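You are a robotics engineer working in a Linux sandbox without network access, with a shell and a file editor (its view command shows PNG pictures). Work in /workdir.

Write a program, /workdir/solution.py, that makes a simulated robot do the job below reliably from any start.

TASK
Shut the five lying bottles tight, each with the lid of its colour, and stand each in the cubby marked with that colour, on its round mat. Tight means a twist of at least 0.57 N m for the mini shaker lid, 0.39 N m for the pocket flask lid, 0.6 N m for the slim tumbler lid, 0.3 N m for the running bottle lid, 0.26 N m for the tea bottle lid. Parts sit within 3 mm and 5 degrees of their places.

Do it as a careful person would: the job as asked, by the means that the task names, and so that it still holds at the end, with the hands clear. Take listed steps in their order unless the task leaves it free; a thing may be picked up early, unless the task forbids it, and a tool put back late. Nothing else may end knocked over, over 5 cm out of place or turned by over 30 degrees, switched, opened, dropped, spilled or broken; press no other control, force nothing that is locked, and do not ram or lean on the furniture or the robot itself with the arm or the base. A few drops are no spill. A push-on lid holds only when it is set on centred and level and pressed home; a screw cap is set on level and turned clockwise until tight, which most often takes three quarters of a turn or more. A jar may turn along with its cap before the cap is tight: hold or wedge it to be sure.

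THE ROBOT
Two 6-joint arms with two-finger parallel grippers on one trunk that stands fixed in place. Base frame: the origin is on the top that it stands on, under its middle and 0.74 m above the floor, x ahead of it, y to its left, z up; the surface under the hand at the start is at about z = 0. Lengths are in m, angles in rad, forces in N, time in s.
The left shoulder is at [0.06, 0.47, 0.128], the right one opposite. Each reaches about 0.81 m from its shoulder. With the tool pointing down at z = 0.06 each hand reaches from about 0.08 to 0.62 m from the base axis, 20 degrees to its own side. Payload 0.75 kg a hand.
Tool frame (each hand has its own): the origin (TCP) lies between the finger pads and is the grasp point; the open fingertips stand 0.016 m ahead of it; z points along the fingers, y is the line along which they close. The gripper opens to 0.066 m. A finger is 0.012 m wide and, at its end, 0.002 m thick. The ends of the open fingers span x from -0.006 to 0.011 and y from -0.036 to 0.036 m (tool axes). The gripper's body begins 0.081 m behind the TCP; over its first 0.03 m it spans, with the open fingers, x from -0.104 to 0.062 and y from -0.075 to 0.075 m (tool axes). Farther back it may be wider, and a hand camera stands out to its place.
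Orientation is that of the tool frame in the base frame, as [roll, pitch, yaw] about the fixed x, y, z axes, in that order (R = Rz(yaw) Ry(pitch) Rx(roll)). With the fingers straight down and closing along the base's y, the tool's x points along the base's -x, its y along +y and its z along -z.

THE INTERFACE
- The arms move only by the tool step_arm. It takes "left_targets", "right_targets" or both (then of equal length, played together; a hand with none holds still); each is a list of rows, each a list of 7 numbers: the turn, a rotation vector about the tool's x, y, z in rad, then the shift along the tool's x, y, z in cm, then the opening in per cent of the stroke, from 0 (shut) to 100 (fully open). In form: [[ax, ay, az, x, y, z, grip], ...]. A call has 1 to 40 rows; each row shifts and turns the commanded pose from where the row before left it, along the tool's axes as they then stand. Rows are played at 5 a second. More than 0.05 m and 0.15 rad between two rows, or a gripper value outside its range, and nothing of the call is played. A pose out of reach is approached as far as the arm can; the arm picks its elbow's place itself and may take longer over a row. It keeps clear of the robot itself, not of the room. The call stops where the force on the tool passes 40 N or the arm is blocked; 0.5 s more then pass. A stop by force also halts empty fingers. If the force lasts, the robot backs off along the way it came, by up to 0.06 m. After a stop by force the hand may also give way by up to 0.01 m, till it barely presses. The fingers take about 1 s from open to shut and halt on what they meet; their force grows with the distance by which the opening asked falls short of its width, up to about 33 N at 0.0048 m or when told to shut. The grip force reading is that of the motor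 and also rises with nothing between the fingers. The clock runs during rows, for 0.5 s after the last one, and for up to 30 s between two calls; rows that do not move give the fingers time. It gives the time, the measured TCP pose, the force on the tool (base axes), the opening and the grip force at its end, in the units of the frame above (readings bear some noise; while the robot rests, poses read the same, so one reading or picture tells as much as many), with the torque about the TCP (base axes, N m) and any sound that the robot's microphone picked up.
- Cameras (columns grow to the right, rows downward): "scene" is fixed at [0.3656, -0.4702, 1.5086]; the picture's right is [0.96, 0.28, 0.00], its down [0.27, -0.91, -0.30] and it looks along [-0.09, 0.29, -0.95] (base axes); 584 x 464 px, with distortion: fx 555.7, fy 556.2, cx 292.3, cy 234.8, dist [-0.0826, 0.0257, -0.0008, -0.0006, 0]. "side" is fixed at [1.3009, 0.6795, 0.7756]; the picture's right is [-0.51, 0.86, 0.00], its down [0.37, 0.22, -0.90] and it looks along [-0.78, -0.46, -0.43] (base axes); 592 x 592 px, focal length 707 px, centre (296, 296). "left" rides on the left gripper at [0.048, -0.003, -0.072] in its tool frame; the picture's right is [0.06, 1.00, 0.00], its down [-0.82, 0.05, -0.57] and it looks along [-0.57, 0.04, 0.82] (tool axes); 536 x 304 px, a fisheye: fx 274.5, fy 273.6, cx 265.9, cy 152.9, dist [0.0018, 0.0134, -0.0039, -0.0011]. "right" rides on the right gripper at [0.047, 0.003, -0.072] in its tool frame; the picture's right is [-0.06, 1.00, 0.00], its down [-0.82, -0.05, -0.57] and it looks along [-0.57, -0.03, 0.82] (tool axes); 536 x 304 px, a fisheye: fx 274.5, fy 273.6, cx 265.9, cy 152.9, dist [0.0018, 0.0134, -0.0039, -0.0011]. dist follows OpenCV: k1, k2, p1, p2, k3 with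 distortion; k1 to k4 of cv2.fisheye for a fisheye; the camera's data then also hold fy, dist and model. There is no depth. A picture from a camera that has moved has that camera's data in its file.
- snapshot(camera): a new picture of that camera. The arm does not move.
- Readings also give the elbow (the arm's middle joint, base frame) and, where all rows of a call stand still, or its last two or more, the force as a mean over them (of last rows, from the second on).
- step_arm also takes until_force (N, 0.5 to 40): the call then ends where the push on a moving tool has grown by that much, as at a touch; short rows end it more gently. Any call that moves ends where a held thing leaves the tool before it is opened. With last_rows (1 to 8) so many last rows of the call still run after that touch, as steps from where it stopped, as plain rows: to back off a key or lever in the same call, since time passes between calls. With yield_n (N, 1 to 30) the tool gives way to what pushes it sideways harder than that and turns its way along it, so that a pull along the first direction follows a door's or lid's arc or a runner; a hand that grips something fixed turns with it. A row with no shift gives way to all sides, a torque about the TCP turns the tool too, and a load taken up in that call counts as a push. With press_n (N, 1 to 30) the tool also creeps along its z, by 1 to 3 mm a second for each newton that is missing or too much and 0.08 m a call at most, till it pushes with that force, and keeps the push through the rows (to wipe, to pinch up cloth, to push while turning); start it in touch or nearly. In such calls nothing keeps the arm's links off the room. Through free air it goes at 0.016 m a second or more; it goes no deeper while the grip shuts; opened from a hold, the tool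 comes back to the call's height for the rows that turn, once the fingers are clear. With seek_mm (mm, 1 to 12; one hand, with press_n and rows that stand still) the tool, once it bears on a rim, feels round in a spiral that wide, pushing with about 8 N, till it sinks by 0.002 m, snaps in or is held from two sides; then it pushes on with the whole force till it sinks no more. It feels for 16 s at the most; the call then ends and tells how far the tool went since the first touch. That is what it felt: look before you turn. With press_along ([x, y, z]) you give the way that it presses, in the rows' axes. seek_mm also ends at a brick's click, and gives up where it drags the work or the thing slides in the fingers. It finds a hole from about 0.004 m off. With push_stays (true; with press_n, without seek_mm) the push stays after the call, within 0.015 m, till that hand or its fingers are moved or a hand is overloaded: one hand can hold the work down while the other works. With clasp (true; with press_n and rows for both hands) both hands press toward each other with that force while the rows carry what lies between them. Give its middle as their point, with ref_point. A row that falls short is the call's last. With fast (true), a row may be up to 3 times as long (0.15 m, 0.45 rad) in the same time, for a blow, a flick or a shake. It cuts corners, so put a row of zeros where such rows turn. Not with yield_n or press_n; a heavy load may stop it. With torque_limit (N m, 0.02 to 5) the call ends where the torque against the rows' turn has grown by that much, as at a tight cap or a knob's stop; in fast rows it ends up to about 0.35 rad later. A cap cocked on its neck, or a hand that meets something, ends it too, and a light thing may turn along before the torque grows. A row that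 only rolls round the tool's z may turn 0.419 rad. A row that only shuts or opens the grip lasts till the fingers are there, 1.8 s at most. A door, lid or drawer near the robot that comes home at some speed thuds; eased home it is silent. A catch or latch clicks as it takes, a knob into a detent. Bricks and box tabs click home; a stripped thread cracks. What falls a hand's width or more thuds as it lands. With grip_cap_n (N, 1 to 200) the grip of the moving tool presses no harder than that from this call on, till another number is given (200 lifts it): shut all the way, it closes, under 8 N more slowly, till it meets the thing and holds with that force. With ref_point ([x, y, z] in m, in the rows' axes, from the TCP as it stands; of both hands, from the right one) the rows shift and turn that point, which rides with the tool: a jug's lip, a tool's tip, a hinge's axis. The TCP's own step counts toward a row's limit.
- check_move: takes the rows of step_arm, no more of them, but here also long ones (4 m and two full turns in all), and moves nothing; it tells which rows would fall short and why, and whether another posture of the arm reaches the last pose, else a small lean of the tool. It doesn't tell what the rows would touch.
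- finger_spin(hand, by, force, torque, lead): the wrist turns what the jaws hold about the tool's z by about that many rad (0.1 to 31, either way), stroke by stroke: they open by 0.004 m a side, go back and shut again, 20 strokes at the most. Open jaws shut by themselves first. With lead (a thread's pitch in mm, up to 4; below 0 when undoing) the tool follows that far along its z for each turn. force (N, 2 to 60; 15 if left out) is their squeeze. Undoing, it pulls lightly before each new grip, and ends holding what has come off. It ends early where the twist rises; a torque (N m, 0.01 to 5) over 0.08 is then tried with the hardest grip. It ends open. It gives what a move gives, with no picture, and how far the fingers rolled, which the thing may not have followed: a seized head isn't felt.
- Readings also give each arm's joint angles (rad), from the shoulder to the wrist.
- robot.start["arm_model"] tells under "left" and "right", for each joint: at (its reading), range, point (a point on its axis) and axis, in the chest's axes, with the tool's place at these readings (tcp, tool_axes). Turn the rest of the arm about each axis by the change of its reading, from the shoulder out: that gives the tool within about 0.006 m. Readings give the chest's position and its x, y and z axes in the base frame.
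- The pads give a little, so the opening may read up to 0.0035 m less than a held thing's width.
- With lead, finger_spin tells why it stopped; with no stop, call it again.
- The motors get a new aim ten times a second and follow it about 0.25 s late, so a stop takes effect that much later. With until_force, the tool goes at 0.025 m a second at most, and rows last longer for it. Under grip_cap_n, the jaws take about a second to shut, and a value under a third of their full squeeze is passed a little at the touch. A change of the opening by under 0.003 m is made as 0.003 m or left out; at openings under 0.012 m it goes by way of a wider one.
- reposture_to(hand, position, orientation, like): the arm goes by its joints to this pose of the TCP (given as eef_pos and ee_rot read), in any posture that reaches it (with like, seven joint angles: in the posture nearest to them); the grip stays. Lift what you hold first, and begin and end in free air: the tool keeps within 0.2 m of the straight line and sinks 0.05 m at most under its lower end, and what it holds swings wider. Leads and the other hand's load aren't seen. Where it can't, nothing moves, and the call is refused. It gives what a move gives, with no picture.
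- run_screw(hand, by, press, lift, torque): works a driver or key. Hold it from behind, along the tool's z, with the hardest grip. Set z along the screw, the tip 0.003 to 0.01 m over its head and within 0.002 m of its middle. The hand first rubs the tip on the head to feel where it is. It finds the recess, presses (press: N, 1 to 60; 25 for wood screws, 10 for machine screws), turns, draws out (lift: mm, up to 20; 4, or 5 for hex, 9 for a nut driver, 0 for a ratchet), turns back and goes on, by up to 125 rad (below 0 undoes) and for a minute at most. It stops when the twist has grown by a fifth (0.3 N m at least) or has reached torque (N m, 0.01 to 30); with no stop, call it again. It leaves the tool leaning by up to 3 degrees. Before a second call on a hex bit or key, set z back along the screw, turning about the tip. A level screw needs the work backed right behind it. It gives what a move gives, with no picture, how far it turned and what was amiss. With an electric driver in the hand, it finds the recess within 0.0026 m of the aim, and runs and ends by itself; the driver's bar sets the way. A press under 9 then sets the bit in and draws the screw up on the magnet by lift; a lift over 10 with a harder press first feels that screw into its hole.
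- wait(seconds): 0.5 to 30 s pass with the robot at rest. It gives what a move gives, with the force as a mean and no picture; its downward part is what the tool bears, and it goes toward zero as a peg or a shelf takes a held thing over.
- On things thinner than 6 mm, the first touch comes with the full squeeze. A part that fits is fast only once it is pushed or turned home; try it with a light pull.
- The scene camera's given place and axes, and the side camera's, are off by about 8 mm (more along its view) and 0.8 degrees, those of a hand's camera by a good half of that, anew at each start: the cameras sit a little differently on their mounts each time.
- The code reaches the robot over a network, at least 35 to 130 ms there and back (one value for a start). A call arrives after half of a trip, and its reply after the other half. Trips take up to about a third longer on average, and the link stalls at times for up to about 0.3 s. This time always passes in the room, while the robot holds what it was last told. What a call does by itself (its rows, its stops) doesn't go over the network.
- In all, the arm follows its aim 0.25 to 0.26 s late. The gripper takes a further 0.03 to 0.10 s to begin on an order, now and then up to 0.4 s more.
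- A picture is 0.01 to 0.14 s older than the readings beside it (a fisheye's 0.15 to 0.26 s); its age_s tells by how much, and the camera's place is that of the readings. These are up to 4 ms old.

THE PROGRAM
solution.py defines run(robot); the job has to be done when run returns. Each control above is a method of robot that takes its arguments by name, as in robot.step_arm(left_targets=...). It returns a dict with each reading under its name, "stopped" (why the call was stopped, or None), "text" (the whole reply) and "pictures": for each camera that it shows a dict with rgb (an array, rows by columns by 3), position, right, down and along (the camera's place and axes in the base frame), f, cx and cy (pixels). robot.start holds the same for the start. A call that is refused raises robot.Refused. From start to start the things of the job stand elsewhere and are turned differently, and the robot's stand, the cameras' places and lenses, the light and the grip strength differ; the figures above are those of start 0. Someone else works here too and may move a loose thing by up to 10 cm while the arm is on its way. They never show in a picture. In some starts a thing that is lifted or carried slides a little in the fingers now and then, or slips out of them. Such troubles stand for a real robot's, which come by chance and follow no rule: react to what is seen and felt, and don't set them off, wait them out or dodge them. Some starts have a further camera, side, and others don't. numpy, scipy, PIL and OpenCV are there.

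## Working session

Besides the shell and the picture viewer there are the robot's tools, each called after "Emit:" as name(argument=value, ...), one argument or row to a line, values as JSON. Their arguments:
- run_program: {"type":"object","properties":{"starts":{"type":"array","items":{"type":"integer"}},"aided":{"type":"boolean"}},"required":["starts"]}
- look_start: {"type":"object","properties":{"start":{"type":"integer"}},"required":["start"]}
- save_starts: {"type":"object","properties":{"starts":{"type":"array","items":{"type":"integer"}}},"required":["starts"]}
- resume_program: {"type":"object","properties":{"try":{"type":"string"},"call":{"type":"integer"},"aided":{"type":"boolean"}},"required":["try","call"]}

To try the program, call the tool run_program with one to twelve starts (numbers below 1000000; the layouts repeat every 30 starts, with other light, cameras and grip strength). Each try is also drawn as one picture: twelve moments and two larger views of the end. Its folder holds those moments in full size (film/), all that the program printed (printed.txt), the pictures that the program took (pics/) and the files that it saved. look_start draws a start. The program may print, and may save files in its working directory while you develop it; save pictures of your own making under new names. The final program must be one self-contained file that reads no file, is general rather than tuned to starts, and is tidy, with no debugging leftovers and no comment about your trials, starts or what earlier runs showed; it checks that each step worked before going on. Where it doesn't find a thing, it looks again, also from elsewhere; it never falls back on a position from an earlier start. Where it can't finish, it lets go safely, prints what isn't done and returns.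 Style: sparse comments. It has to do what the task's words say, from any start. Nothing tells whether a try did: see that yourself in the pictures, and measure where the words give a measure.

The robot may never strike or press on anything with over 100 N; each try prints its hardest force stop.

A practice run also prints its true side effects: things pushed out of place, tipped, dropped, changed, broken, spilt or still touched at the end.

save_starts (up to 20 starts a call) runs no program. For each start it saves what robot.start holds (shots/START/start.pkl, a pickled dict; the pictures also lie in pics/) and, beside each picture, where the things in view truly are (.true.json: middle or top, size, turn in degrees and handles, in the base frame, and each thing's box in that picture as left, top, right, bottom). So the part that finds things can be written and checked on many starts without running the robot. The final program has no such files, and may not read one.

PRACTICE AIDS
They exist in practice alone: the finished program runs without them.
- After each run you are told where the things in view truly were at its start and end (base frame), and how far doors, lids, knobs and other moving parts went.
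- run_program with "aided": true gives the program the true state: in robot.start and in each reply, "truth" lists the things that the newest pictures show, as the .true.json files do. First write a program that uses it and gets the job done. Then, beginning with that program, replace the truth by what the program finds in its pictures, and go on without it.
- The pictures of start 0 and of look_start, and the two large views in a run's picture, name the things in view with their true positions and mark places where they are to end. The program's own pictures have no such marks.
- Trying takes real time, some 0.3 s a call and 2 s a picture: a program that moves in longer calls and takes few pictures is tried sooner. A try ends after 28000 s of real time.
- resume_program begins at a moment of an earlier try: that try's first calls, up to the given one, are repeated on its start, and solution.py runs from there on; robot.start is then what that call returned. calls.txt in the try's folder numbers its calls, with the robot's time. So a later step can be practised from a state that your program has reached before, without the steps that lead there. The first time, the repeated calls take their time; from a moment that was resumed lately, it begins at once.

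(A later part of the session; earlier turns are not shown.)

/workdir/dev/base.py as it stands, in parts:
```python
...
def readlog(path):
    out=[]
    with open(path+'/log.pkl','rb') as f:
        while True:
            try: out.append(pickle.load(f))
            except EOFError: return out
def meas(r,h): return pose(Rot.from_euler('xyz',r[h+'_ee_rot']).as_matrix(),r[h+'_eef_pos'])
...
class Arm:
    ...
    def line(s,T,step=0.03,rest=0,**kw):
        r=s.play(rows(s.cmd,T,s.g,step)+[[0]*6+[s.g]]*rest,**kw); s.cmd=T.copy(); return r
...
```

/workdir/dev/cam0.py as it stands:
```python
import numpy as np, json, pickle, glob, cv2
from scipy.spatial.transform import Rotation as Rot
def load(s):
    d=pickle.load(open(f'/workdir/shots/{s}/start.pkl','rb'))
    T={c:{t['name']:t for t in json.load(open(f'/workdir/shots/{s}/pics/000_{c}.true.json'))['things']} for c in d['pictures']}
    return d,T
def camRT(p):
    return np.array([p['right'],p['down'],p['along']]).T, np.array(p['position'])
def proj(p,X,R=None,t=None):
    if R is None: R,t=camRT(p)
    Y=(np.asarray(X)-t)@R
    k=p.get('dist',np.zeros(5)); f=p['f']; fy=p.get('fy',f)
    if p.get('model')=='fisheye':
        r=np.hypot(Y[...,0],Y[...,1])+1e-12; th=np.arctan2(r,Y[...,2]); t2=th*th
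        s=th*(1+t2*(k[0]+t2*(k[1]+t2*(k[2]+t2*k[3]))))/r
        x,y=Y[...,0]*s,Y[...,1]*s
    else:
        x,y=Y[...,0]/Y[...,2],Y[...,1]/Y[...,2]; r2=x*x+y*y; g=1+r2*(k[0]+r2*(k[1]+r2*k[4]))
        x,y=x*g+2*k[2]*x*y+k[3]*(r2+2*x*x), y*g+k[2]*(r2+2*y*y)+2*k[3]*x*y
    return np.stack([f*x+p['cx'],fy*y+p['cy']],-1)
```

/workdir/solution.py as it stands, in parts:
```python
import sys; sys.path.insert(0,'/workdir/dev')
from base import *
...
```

Emit:
run_program(
  starts=[6],
  aided=true,
)

```text
start 6: the program ran to its end; ended at 192 s after 144 calls; force stops 0; side effects: none; picture: runs/005_start6/film.png
truly, at the start (base frame, m): mini shaker middle [0.353, -0.421, 0.028], turned 88.0 degrees; pocket flask middle [0.336, 0.293, 0.024], turned 94.0 degrees; slim tumbler middle [0.313, -0.191, 0.027], turned 87.0 degrees; running bottle middle [0.32, 0.434, 0.027], turned 78.0 degrees; tea bottle middle [0.317, -0.298, 0.026], turned 92.0 degrees; mini shaker lid middle [0.4, 0.034, 0.015], turned 91.0 degrees; pocket flask lid middle [0.35, -0.115, 0.016], turned 96.0 degrees; slim tumbler lid middle [0.323, 0.141, 0.014], turned 84.0 degrees; running bottle lid middle [0.265, -0.011, 0.018], turned 75.0 degrees; tea bottle lid middle [0.339, 0.222, 0.014], turned 93.0 degrees
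truly, at the end (base frame, m): mini shaker middle [0.353, -0.421, 0.028], turned 88.0 degrees; pocket flask middle [0.336, 0.293, 0.024], turned 94.0 degrees; slim tumbler middle [0.313, -0.191, 0.027], turned 87.0 degrees; running bottle middle [0.32, 0.434, 0.027], turned 78.0 degrees; tea bottle middle [0.317, -0.298, 0.026], turned 92.0 degrees; mini shaker lid middle [0.4, 0.034, 0.015], turned 91.0 degrees; pocket flask lid middle [0.35, -0.115, 0.016], turned 96.0 degrees; slim tumbler lid middle [0.323, 0.141, 0.014], turned 84.0 degrees; running bottle lid middle [0.265, -0.011, 0.018], turned 75.0 degrees; tea bottle lid middle [0.339, 0.222, 0.014], turned 93.0 degrees
 2.03 0.87]
115  right t 156.0 err [ 0.5  2.  -6.6 -0.5  0.6 -0.2] F [9.7, 5.6, -1.3] w 0.066 q [0.42 0.49 1.45 0.54 2.02 0.63]
118  right t 160.6 err [ 0.3  2.2 -2.4  0.1  0.5  0.5] F [8.6, 2.9, 4.7] w 0.066 q [ 0.31 -0.07  1.63  0.34  1.49  1.86]
122  right t 170.8 err [-2.9  1.9 -1.2  0.1  0.5 -0.3] F [-2.9, 0.3, -1.4] w 0.066 q [ 0.21 -0.04  1.55  0.    1.64 -1.36]
125  right t 176.2 err [ 0.7  2.8  2.3  0.4 -0.2  0.4] F [-1.6, -0.3, 2.0] w 0.066 q [0.19 0.13 1.77 0.04 1.4  0.17]
128 [1, 0, 0] right t 177.2 err [-0.4  3.   1.5  0.4  0.   0.4] F [-2.2, -0.8, 0.7] w 0.066 q [0.19 0.13 1.77 0.04 1.4  0.17]
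129 [1, 0, 0] right t 178.1 err [-1.6  2.7  0.9  0.3  0.2  0.4] F [-5.2, -0.5, 0.0] w 0.066 q [0.19 0.14 1.77 0.04 1.41 0.17]
130 [1, 0, 0] right t 178.8 err [-2.6  2.6 -0.8  0.3  0.5  0.3] F [-8.3, -0.6, -1.9] w 0.066 q [0.19 0.14 1.77 0.04 1.41 0.17]
131 [1, 0, 0] right t 179.6 err [-3.   2.3 -1.1  0.3  0.5  0.3] F [-8.8, -1.1, -1.6] w 0.066 q [0.19 0.14 1.77 0.04 1.41 0.17]
132 [-1, 0, 0] right t 180.4 err [-1.9  2.2 -1.   0.3  0.5  0.3] F [-3.6, 0.7, -0.5] w 0.066 q [0.19 0.14 1.77 0.04 1.41 0.17]
133 [-1, 0, 0] right t 181.2 err [-0.8  2.2 -0.9  0.3  0.5  0.3] F [-0.4, 1.0, -0.8] w 0.066 q [0.19 0.14 1.77 0.04 1.41 0.17]
134 [-1, 0, 0] right t 182.0 err [ 0.2  2.2 -0.9  0.3  0.5  0.3] F [2.7, 1.5, -1.0] w 0.066 q [0.19 0.14 1.77 0.04 1.41 0.17]
135 [-1, 0, 0] right t 182.8 err [ 0.9  2.1 -1.3  0.3  0.6  0.3] F [6.4, 0.3, 1.3] w 0.066 q [0.19 0.14 1.77 0.04 1.41 0.17]
136 [0, 2, 0] right t 183.7 err [ 0.8  0.1 -1.4  0.2  0.6  0.2] F [5.9, 0.8, 0.1] w 0.066 q [0.19 0.14 1.77 0.04 1.41 0.18]
137 [0, 2, 0] right t 184.5 err [ 0.7 -1.8 -1.4  0.2  0.6 -0.1] F [3.7, 0.6, -0.7] w 0.066 q [0.19 0.14 1.77 0.04 1.41 0.18]
138 [0, -2, 0] right t 185.2 err [ 0.7  0.2 -1.4  0.2  0.6 -0.1] F [4.9, 0.2, 0.9] w 0.066 q [0.19 0.14 1.77 0.04 1.41 0.18]
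139 [0, -2, 0] right t 186.0 err [ 0.6  2.1 -1.4  0.2  0.6 -0.1] F [6.7, 1.5, 0.2] w 0.066 q [0.19 0.14 1.77 0.04 1.41 0.18]
140 [0, 0, 2] right t 186.8 err [ 0.1  2.  -3.4  0.2  0.8 -0. ] F [5.5, 2.3, -0.4] w 0.066 q [0.19 0.14 1.77 0.04 1.41 0.18]
141 [0, 0, 2] right t 187.6 err [-0.9  1.8 -5.1  0.1  1.  -0. ] F [5.3, 1.8, -2.3] w 0.066 q [0.19 0.14 1.77 0.04 1.41 0.18]
142 [0, 0, -2] right t 188.4 err [-0.9  1.7 -3.1  0.1  1.  -0. ] F [3.9, 2.9, -1.9] w 0.066 q [0.19 0.14 1.77 0.04 1.41 0.18]
143 [0, 0, -2] right t 189.2 err [-0.5  1.9 -1.8  0.2  0.8 -0. ] F [8.2, 1.9, 1.7] w 0.066 q [0.19 0.14 1.78 0.04 1.41 0.18]
```

```bash
cd /workdir; head -42 runs/005_start6/printed.txt; cat > dev/mont.py <<'E'
import sys; sys.path.insert(0,'/workdir/dev')
from base import *
import cv2
def montage(ims,cols,path,labels=None,scale=1):
    if scale!=1: ims=[cv2.resize(i,None,fx=scale,fy=scale,interpolation=cv2.INTER_AREA if scale<1 else cv2.INTER_CUBIC) for i in ims]
    h=max(i.shape[0] for i in ims); w=max(i.shape[1] for i in ims); n=(len(ims)+cols-1)//cols
    o=np.zeros((n*h,cols*w,3),np.uint8)
    for k,i in enumerate(ims):
        y,x=k//cols*h,k%cols*w; o[y:y+i.shape[0],x:x+i.shape[1]]=i
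        if labels: cv2.putText(o,str(labels[k]),(x+4,y+16),0,0.5,(255,255,0),1)
    cv2.imwrite(path,o[...,::-1])
def pics(run,cam=None):
    return [(n,c,p) for n,name,kw,res in readlog(run) for c,p in res.get('pictures',{}).items() if cam is None or c in cam]
E
python3 - <<'E'
import sys; sys.path.insert(0,'/workdir/dev')
from mont import *
P=pics('runs/005_start6',['left'])
P=[P[i] for i in [1,3,4,6,7,8,9,10,11,12,13,14,15,16,19]]
montage([p['rgb'] for n,c,p in P],3,'pics/a.png',[n for n,c,p in P])
E
```

```text
[ 0.0108 -0.1574 -0.1176 -0.0197  0.0342 -0.0709]
[ 0.202   0.4402 -0.0937  0.0078 -0.0666 -0.0286]
1  left t 2.6 err [-0.4 -0.4 -0.3  0.2  0.1 -0.1] F [-10.9, 0.5, -4.9] w 0.066 q [ 0.    0.23  1.26 -0.    2.09  0.  ]
3  left t 4.0 err [-0.3 -0.4 -0.2  0.2  0.  -0.1] F [-10.3, -0.6, -4.8] w 0.066 q [ 0.    0.23  1.26 -0.    2.09  0.  ]
5  left t 5.9 err [-0.3 -0.3  0.   0.2  0.1 -0.1] F [-8.8, -0.2, -4.1] w 0.04 q [ 0.    0.23  1.26 -0.    2.09  0.  ]
7  left t 7.5 err [-0.1 -0.2  0.   0.2 -0.  -0.1] F [-5.7, -1.5, -2.2] w 0.0201 q [ 0.    0.23  1.26 -0.    2.09  0.  ]
9  left t 9.2 err [-0.  -0.2  0.   0.2 -0.  -0.1] F [-6.4, -0.3, -2.0] w 0.0 q [ 0.    0.23  1.26 -0.    2.09  0.  ]
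11  left t 11.6 err [ 0.5 -0.3 -0.3  0.2 -0.  -0.1] F [-6.0, -1.2, -2.6] w 0.066 q [ 0.    0.23  1.26 -0.    2.09  0.  ]
12  left t 14.2 err [ 1.8  0.5 -1.   0.5 -0.1  0. ] F [-11.9, 6.0, -8.9] w 0.066 q [0.41 0.27 1.01 0.16 2.18 0.48]
15  left t 16.4 err [ 2.2  0.5 -0.7  0.6 -0.1  0.2] F [-3.7, 3.8, -0.3] w 0.066 q [0.67 0.36 0.98 0.05 1.97 0.34]
18  left t 18.9 err [  3.8  -0.6 -10.7   1.2   0.6   0.4] F [10.7, -10.4, 3.0] w 0.066 q [ 0.78  0.36  1.21 -0.01  1.6   0.26]
21  left t 24.3 err [ 2.   0.7 -9.4  1.3  0.7 -0.2] F [3.0, -2.2, -0.8] w 0.066 q [ 0.78  0.35  1.22 -0.01  1.6   1.83]
25  left t 34.4 err [ 3.2  0.6 -7.9  1.2  0.2  0.5] F [5.7, -5.2, 1.9] w 0.066 q [ 0.78  0.35  1.22 -0.01  1.6  -1.3 ]
28  left t 38.6 err [ 3.1  1.  -7.6  1.3  0.2  0.7] F [5.2, -3.9, 1.3] w 0.066 q [ 0.78  0.35  1.22 -0.01  1.6  -2.34]
31  left t 44.0 err [ 2.8  1.   2.   0.3 -0.6 -0.3] F [1.0, -1.4, 3.0] w 0.066 q [ 0.78  0.36  1.44 -0.01  1.34 -0.79]
34  left t 51.9 err [ 0.8 -1.7 -9.6  1.3  0.3 -0.7] F [7.8, -7.4, -1.5] w 0.066 q [0.66 0.18 1.84 0.86 0.82 1.71]
37  left t 55.1 err [-0.8  1.4 -4.6  1.1 -0.  -0. ] F [-8.8, 4.6, 0.5] w 0.066 q [0.52 0.5  1.46 1.01 1.52 1.16]
40  left t 57.8 err [ 1.1  2.2 -3.   1.1  0.1  0.8] F [-10.8, 8.2, -1.1] w 0.066 q [0.59 0.65 1.16 0.68 2.03 0.87]
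43  left t 60.0 err [ 2.7 -2.5 -5.9  1.1  0.7  0.2] F [11.2, -6.4, -1.3] w 0.066 q [0.42 0.5  1.43 0.54 2.03 0.64]
46  left t 64.6 err [ 1.3 -2.6 -4.   0.3  0.6 -0.2] F [9.6, -3.8, 2.9] w 0.066 q [ 0.32 -0.06  1.63  0.33  1.48  1.87]
50  left t 74.8 err [-2.1 -1.5 -2.3  0.2  0.4  0.2] F [-3.4, 0.2, -1.8] w 0.066 q [ 0.21 -0.04  1.56 -0.    1.64 -1.36]
53  left t 80.2 err [ 1.  -1.4  3.9  0.1 -0.7 -0.5] F [2.3, -0.1, 3.6] w 0.066 q [0.19 0.12 1.78 0.03 1.4  0.18]
56 [1, 0, 0] left t 81.2 err [-0.2 -1.   2.5  0.1 -0.5 -0.4] F [-2.2, -0.6, 1.9] w 0.066 q [0.19 0.13 1.78 0.03 1.4  0.18]
57 [1, 0, 0] left t 82.1 err [-1.2 -1.   2.2  0.1 -0.5 -0.4] F [-3.9, 0.4, 0.8] w 0.066 q [0.19 0.13 1.78 0.03 1.4  0.18]
58 [1, 0, 0] left t 82.9 err [-2.7 -1.2  1.   0.2 -0.1 -0.4] F [-8.3, 1.2, -1.0] w 0.066 q [0.19 0.13 1.78 0.03 1.4  0.18]
59 [1, 0, 0] left t 83.7 err [-3.6 -1.  -0.2  0.2 -0.  -0.4] F [-7.7, 0.9, 0.4] w 0.066 q [0.19 0.13 1.78 0.03 1.4  0.18]
60 [-1, 0, 0] left t 84.5 err [-2.4 -1.  -0.1  0.2 -0.  -0.4] F [-8.0, 0.3, -1.3] w 0.066 q [0.19 0.14 1.78 0.03 1.4  0.18]
61 [-1, 0, 0] left t 85.3 err [-1.3 -1.  -0.   0.2  0.  -0.4] F [-1.4, 0.1, -1.0] w 0.066 q [0.19 0.14 1.78 0.03 1.4  0.18]
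62 [-1, 0, 0] left t 86.1 err [-0.3 -1.  -0.   0.2  0.  -0.4] F [-1.1, -0.7, 0.0] w 0.066 q [0.19 0.14 1.78 0.03 1.4  0.18]
63 [-1, 0, 0] left t 86.9 err [ 1.4 -1.  -0.1  0.1 -0.3 -0.3] F [4.6, -0.7, 2.1] w 0.066 q [0.19 0.14 1.78 0.03 1.4  0.18]
64 [0, 2, 0] left t 87.7 err [ 1.2 -2.6 -0.6  0.2 -0.2 -0.2] F [6.7, -1.8, 1.8] w 0.066 q [0.19 0.14 1.78 0.03 1.4  0.18]
65 [0, 2, 0] left t 88.5 err [ 0.6 -1.6 -1.5  0.2  0.1  0.2] F [6.8, -1.1, 1.3] w 0.066 q [0.18 0.14 1.78 0.03 1.4  0.18]
66 [0, -2, 0] left t 89.2 err [ 0.5  0.4 -1.5  0.2  0.1  0.2] F [1.4, -0.3, 0.1] w 0.066 q [0.18 0.13 1.78 0.03 1.4  0.18]
67 [0, -2, 0] left t 90.1 err [ 0.4  2.1 -1.5  0.2  0.1  0.2] F [2.7, 0.3, 0.0] w 0.066 q [0.18 0.13 1.78 0.03 1.4  0.18]
68 [0, 0, 2] left t 90.9 err [-0.7  2.3 -3.4  0.2  0.3  0.2] F [-0.1, 0.5, -2.4] w 0.066 q [0.18 0.13 1.78 0.03 1.4  0.18]
69 [0, 0, 2] left t 91.7 err [-1.6  2.4 -5.3  0.3  0.6  0.1] F [-0.5, 1.3, -3.4] w 0.066 q [0.18 0.13 1.78 0.03 1.41 0.18]
70 [0, 0, -2] left t 92.4 err [-1.5  2.3 -3.2  0.3  0.5  0.1] F [-0.9, 0.7, -2.1] w 0.066 q [0.18 0.13 1.78 0.03 1.41 0.18]
71 [0, 0, -2] left t 93.2 err [-0.2  2.3 -1.3  0.2  0.2  0.2] F [1.2, 0.5, -0.5] w 0.066 q [0.18 0.13 1.78 0.03 1.4  0.18]
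73  right t 98.4 err [ 0.9  1.9 -0.4  0.3 -0.1 -0. ] F [-4.0, 0.9, -0.7] w 0.066 q [0.   0.23 1.26 0.01 2.09 0.  ]
75  right t 99.8 err [ 0.9  1.8 -0.5  0.3 -0.1 -0. ] F [-3.9, 0.7, -0.1] w 0.066 q [0.   0.23 1.26 0.01 2.09 0.  ]
77  right t 101.7 err [ 1.2  1.7 -1.8  0.3  0.3 -0. ] F [-8.0, 1.0, -3.9] w 0.04 q [0.   0.23 1.26 0.01 2.09 0.  ]
79  right t 103.4 err [ 1.3  1.7 -1.7  0.3  0.3  0. ] F [-1.9, 0.7, -1.3] w 0.0201 q [0.   0.23 1.26 0.01 2.09 0.  ]
```

View /workdir/pics/a.png

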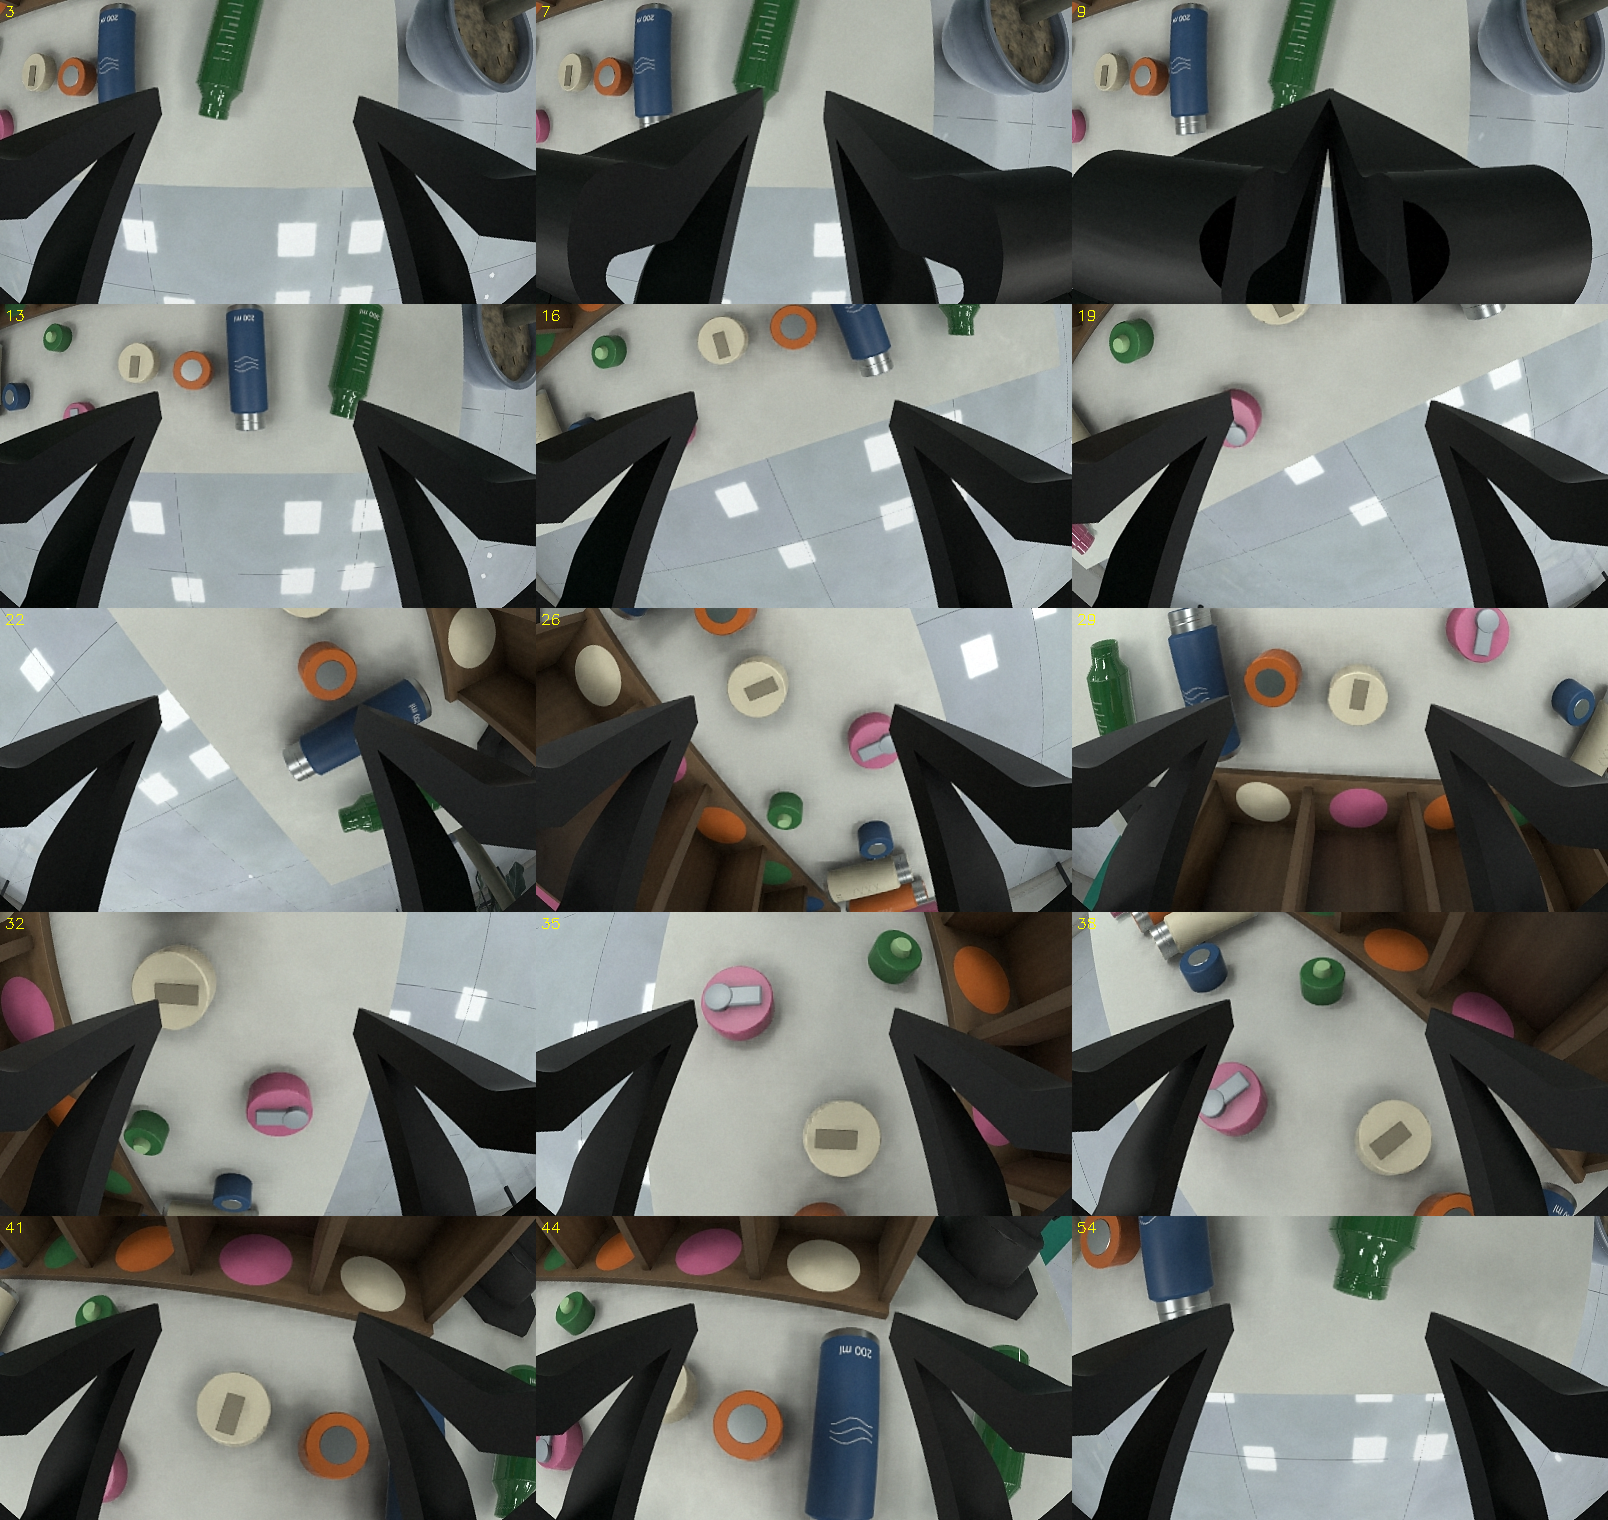

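```bash
cd /workdir; python3 - <<'E'
import sys; sys.path.insert(0,'/workdir/dev')
from mont import *
from cam0 import proj
L=readlog('runs/005_start6'); ims=[];lab=[]
last=None
for n,name,kw,res in L:
    if 'clock' in res: last=res
    if name=='snapshot' and kw['camera']=='side' and n in (23,27,33,36,52,55,108,111,124):
        h='left' if n<72 else 'right'
        T=meas(last,h); p=res['pictures']['side']
        c=proj(p,T[:3,3]-0.08*T[:3,2]); k=3
        M=np.array([[k,0,270-k*c[0]],[0,k,270-k*c[1]]])
        im=cv2.warpAffine(p['rgb'],M,(540,540),flags=cv2.INTER_CUBIC)
        im=(255*(im/255.)**0.55).astype(np.uint8)
        for j,col in enumerate([(255,0,0),(0,255,0),(0,0,255)]):
            a=proj(p,T[:3,3])*k+M[:,2]; b=proj(p,T[:3,3]+0.05*T[:3,j])*k+M[:,2]
            cv2.line(im,tuple(a.astype(int)),tuple(b.astype(int)),col,1)
        ims.append(im); lab.append(n)
montage(ims,3,'pics/a.png',lab)
E
```

```text
(no output)
```

View /workdir/pics/a.png

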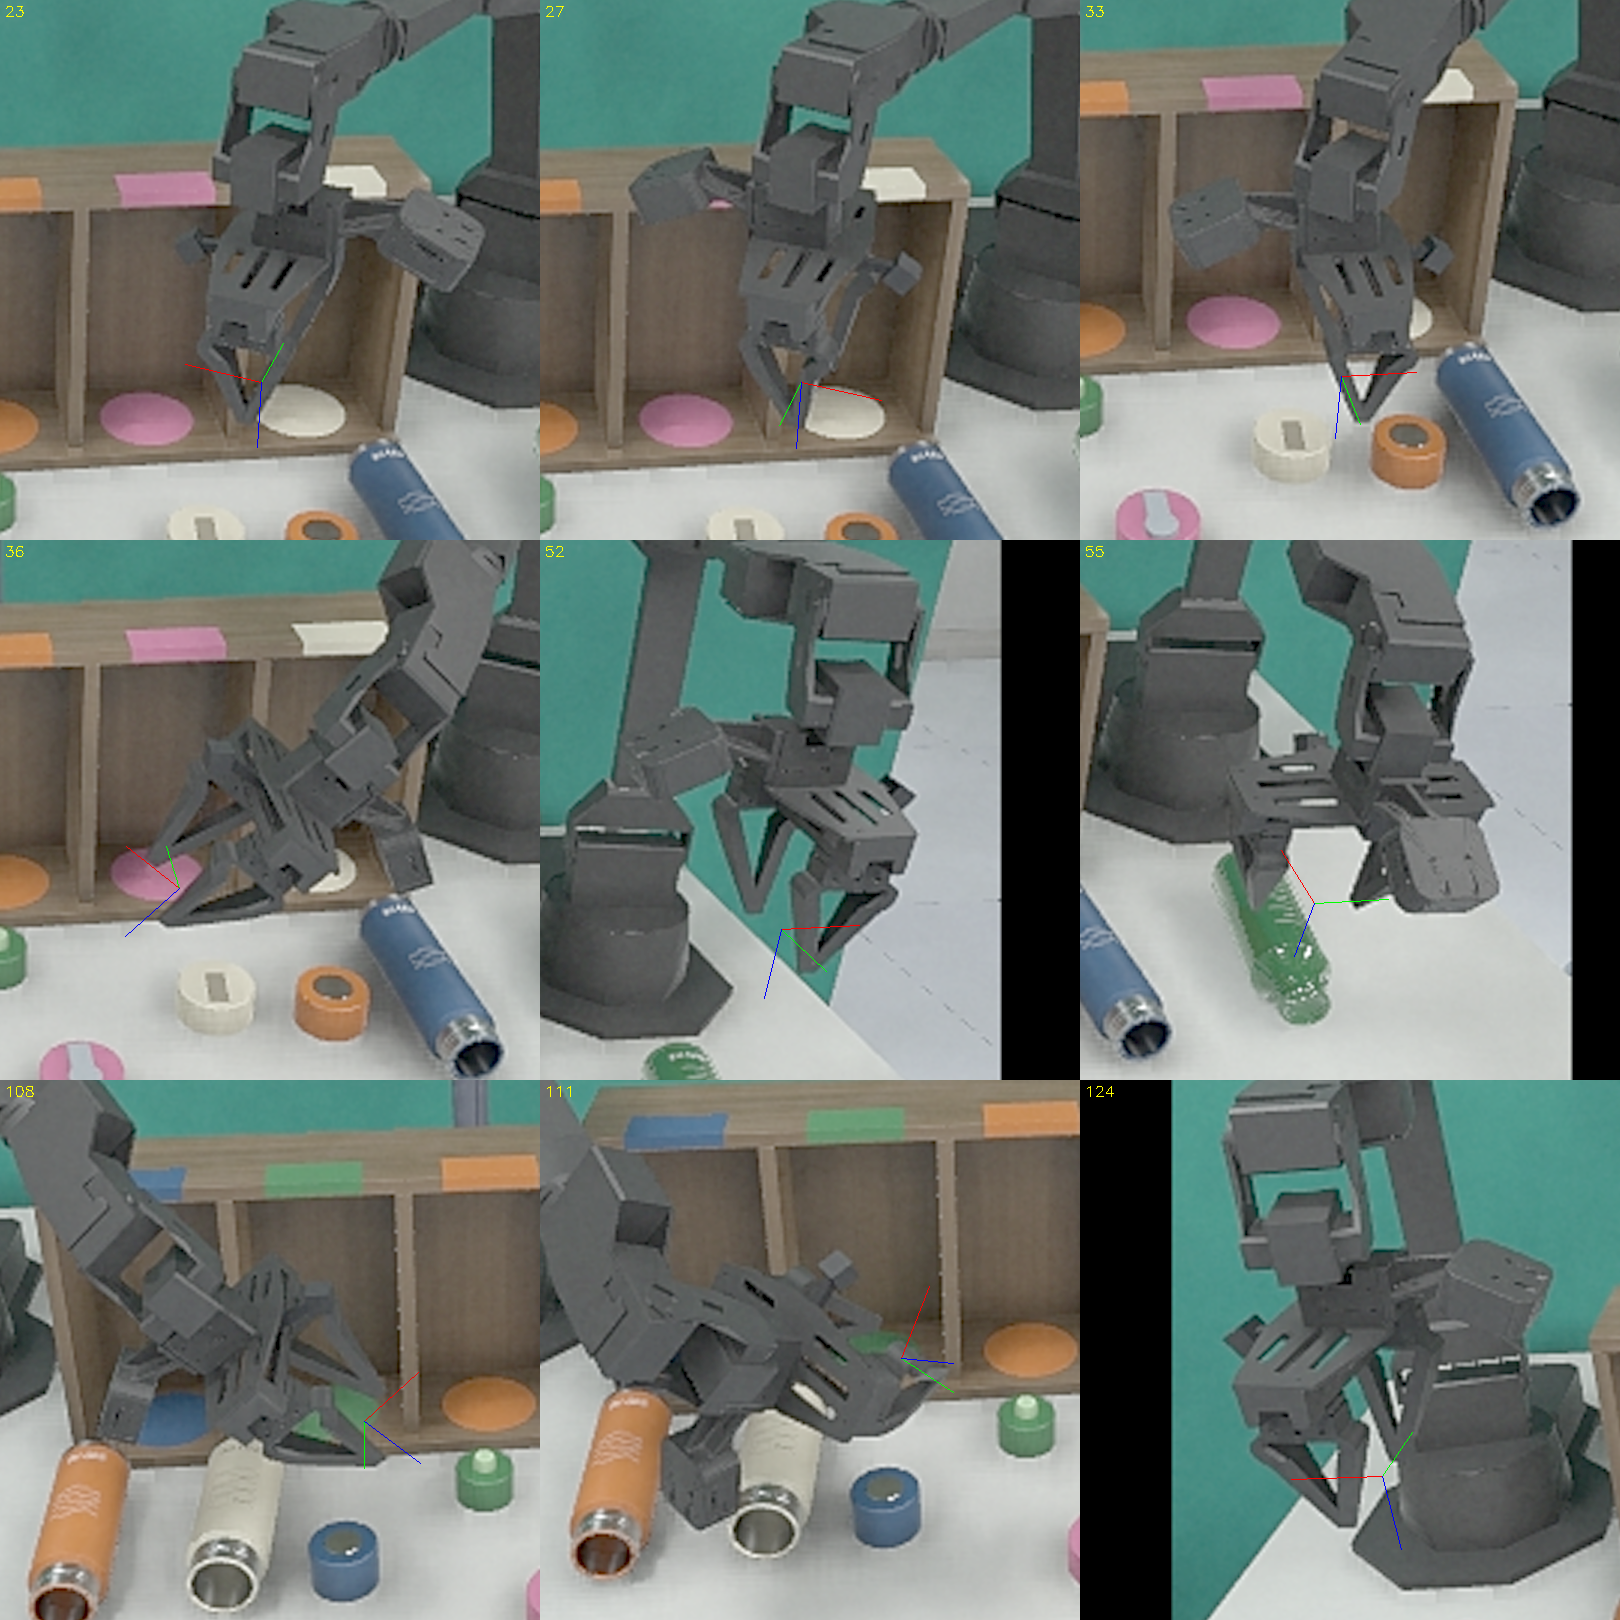

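```bash
cd /workdir; python3 - <<'E'
import sys; sys.path.insert(0,'/workdir/dev')
from mont import *
from cam0 import *
import cam0
# rectified side-on views of each bottle from hand/side cameras
names=['mini shaker','tea bottle','slim tumbler','pocket flask','running bottle']
ims=[]
for nm in names:
    best=[]
    for s in range(40):
        d,T=load(s); p=d['pictures']['side']; th=T['side'].get(nm)
        if not th or 'box' not in th: continue
        v=np.array(th['centre'])-p['position']; dist=np.linalg.norm(v)
        a=np.radians(th['yaw']-90); ax=np.array([np.cos(a),np.sin(a),0])
        best.append((p['f']/dist*(1-abs(ax@v/dist))**2,s))
    for sc,s in sorted(best)[::-1][:2]:
        d,T=load(s); p=d['pictures']['side']; th=T['side'][nm]; b=th['box']
        a=np.radians(th['yaw']-90); ax=np.array([np.cos(a),np.sin(a),0]); c=np.array(th['centre']); v=c-p['position']; n=np.cross(ax,v); n/=np.linalg.norm(n)
        gx,gy=np.meshgrid((np.arange(760)-380)/4000,(np.arange(300)-150)/4000)
        X=c+gx[...,None]*ax+gy[...,None]*n; u=proj(p,X)+np.array([(b[0]+b[2])/2,(b[1]+b[3])/2])-proj(p,c)
        im=cv2.remap(p['rgb'],u[...,0].astype('f'),u[...,1].astype('f'),cv2.INTER_CUBIC)
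        for k in range(0,760,40): im[:8,k+20 if k+20<760 else 0]=(255,0,0)
        ims.append(im)
montage(ims,2,'pics/a.png')
E
```

```text
(no output)
```

View /workdir/pics/a.png

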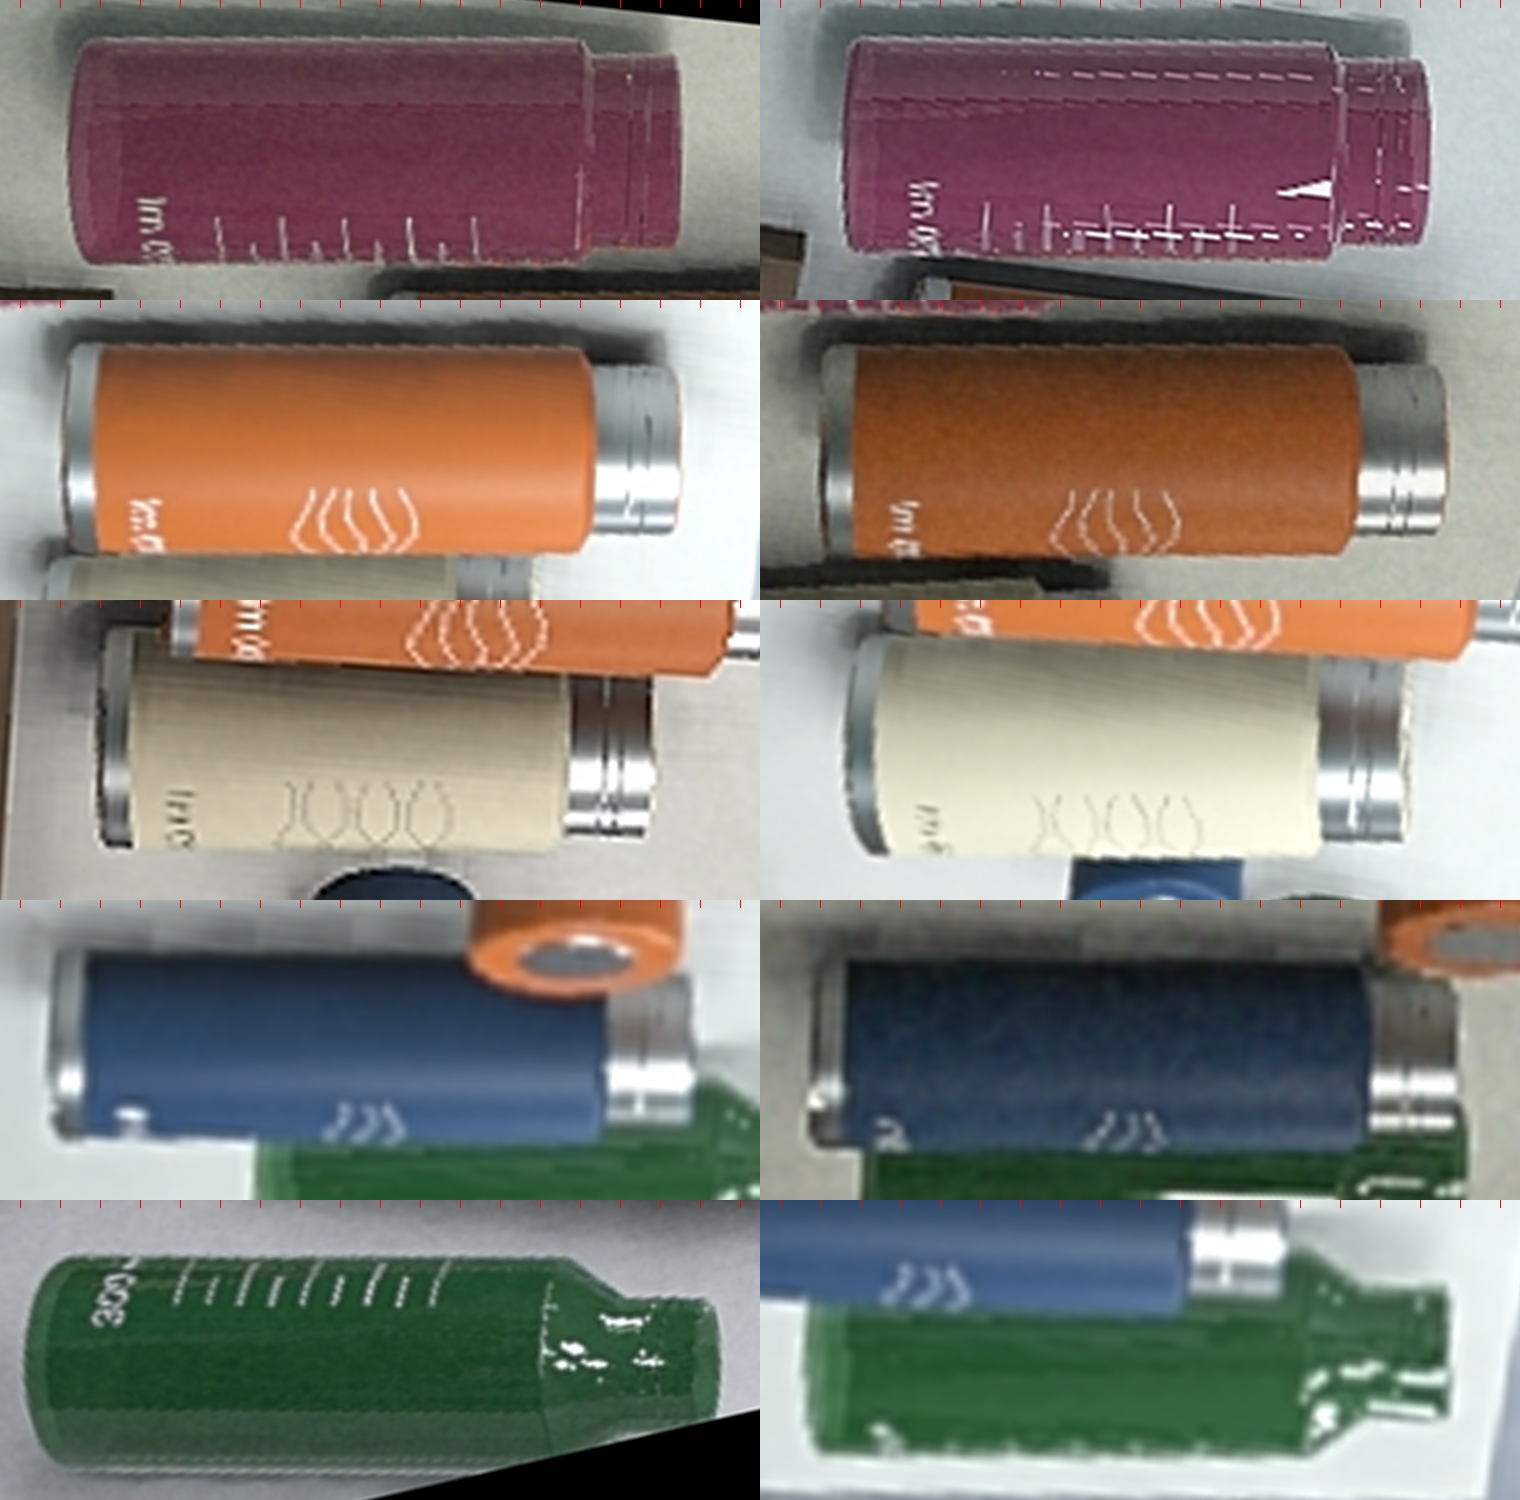

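```bash
cd /workdir; python3 - <<'E'
import sys; sys.path.insert(0,'/workdir/dev')
from mont import *
from cam0 import *
H=np.zeros((500,500)); Hc=np.zeros((500,500)); Hb=np.zeros((500,500))
for s in range(40):
    d,T=load(s)
    for c in ['scene','left','right']:
        p=d['pictures'][c]; im=p['rgb'].astype('f')
        g=np.stack(np.meshgrid(np.arange(.28,.46,.01),np.arange(-.5,.5,.01),[0]),-1).reshape(-1,3)
        u=proj(p,g).round().astype(int); ok=(u[:,0]>=0)&(u[:,1]>=0)&(u[:,0]<im.shape[1])&(u[:,1]<im.shape[0]); v=im[u[ok,1],u[ok,0]]
        v=v[v.min(1)>0.6*np.percentile(v.min(1),80)]; w=np.median(v,0)
        if s<14: print(s,c,w,end=' | ' if c!='right' else '\n')
        im=cv2.GaussianBlur(im,(0,0),0.8)/w
        l=np.log(im+0.03); a=l[...,0]-l[...,1]; b=(l[...,0]+l[...,1])/2-l[...,2]
        m=np.zeros(a.shape,bool)
        for th in T[c].values():
            if 'box' in th: x=th['box']; m[max(0,x[1]):x[3],max(0,x[0]):x[2]]=1
        H+=np.histogram2d(b.ravel(),a.ravel(),500,[[-1.5,1.5],[-1.5,1.5]])[0]
        Hc+=np.histogram2d(b[m],a[m],500,[[-1.5,1.5],[-1.5,1.5]])[0]
        Hb+=np.histogram2d(-im.max(-1).ravel(),np.arctan2(b,a).ravel(),500,[[-1.5,0],[-np.pi,np.pi]],weights=(np.hypot(a,b)>0.1).ravel())[0]
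o=[]
for h in (H,Hc,Hb):
    i=cv2.applyColorMap((np.log1p(h)/np.log1p(h.max())*400).clip(0,255).astype(np.uint8),cv2.COLORMAP_TURBO)[...,::-1].copy()
    for k in range(1,6): i[int(k*500/6)]=200; i[:,int(k*500/6)]=200
    o.append(i)
montage(o,3,'pics/a.png')
E
```

```text
0 scene [132. 134. 130.] | 0 left [172. 174. 175.] | 0 right [180. 186. 182.]
1 scene [146. 156. 160.] | 1 left [190. 196. 197.] | 1 right [182. 187. 188.]
2 scene [158. 163. 164.] | 2 left [189. 195. 196.] | 2 right [190. 191. 191.]
3 scene [158. 164. 162.] | 3 left [172. 186. 191.] | 3 right [199. 203. 202.]
4 scene [170. 169. 164.] | 4 left [184. 183. 181.] | 4 right [193. 187. 178.]
5 scene [130. 132. 125.] | 5 left [160. 161. 154.] | 5 right [146. 155. 152.]
6 scene [178. 178. 168.] | 6 left [185. 188. 179.] | 6 right [194. 185. 174.]
7 scene [156. 161. 156.] | 7 left [195. 197. 190.] | 7 right [186.  189.5 181. ]
8 scene [166. 169. 170.] | 8 left [193. 198. 200.] | 8 right [227. 226. 223.]
9 scene [148. 148. 144.] | 9 left [184. 190. 190.] | 9 right [182. 186. 190.]
10 scene [163. 166. 173.] | 10 left [171. 176. 185.] | 10 right [188. 187. 191.]
11 scene [176. 182. 181.] | 11 left [172. 186. 190.] | 11 right [172. 180. 179.]
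12 scene [173. 180. 179.] | 12 left [209. 217. 216.] | 12 right [183. 187. 184.]
13 scene [151. 150. 148.] | 13 left [202. 215. 217.] | 13 right [191. 196. 197.]
```

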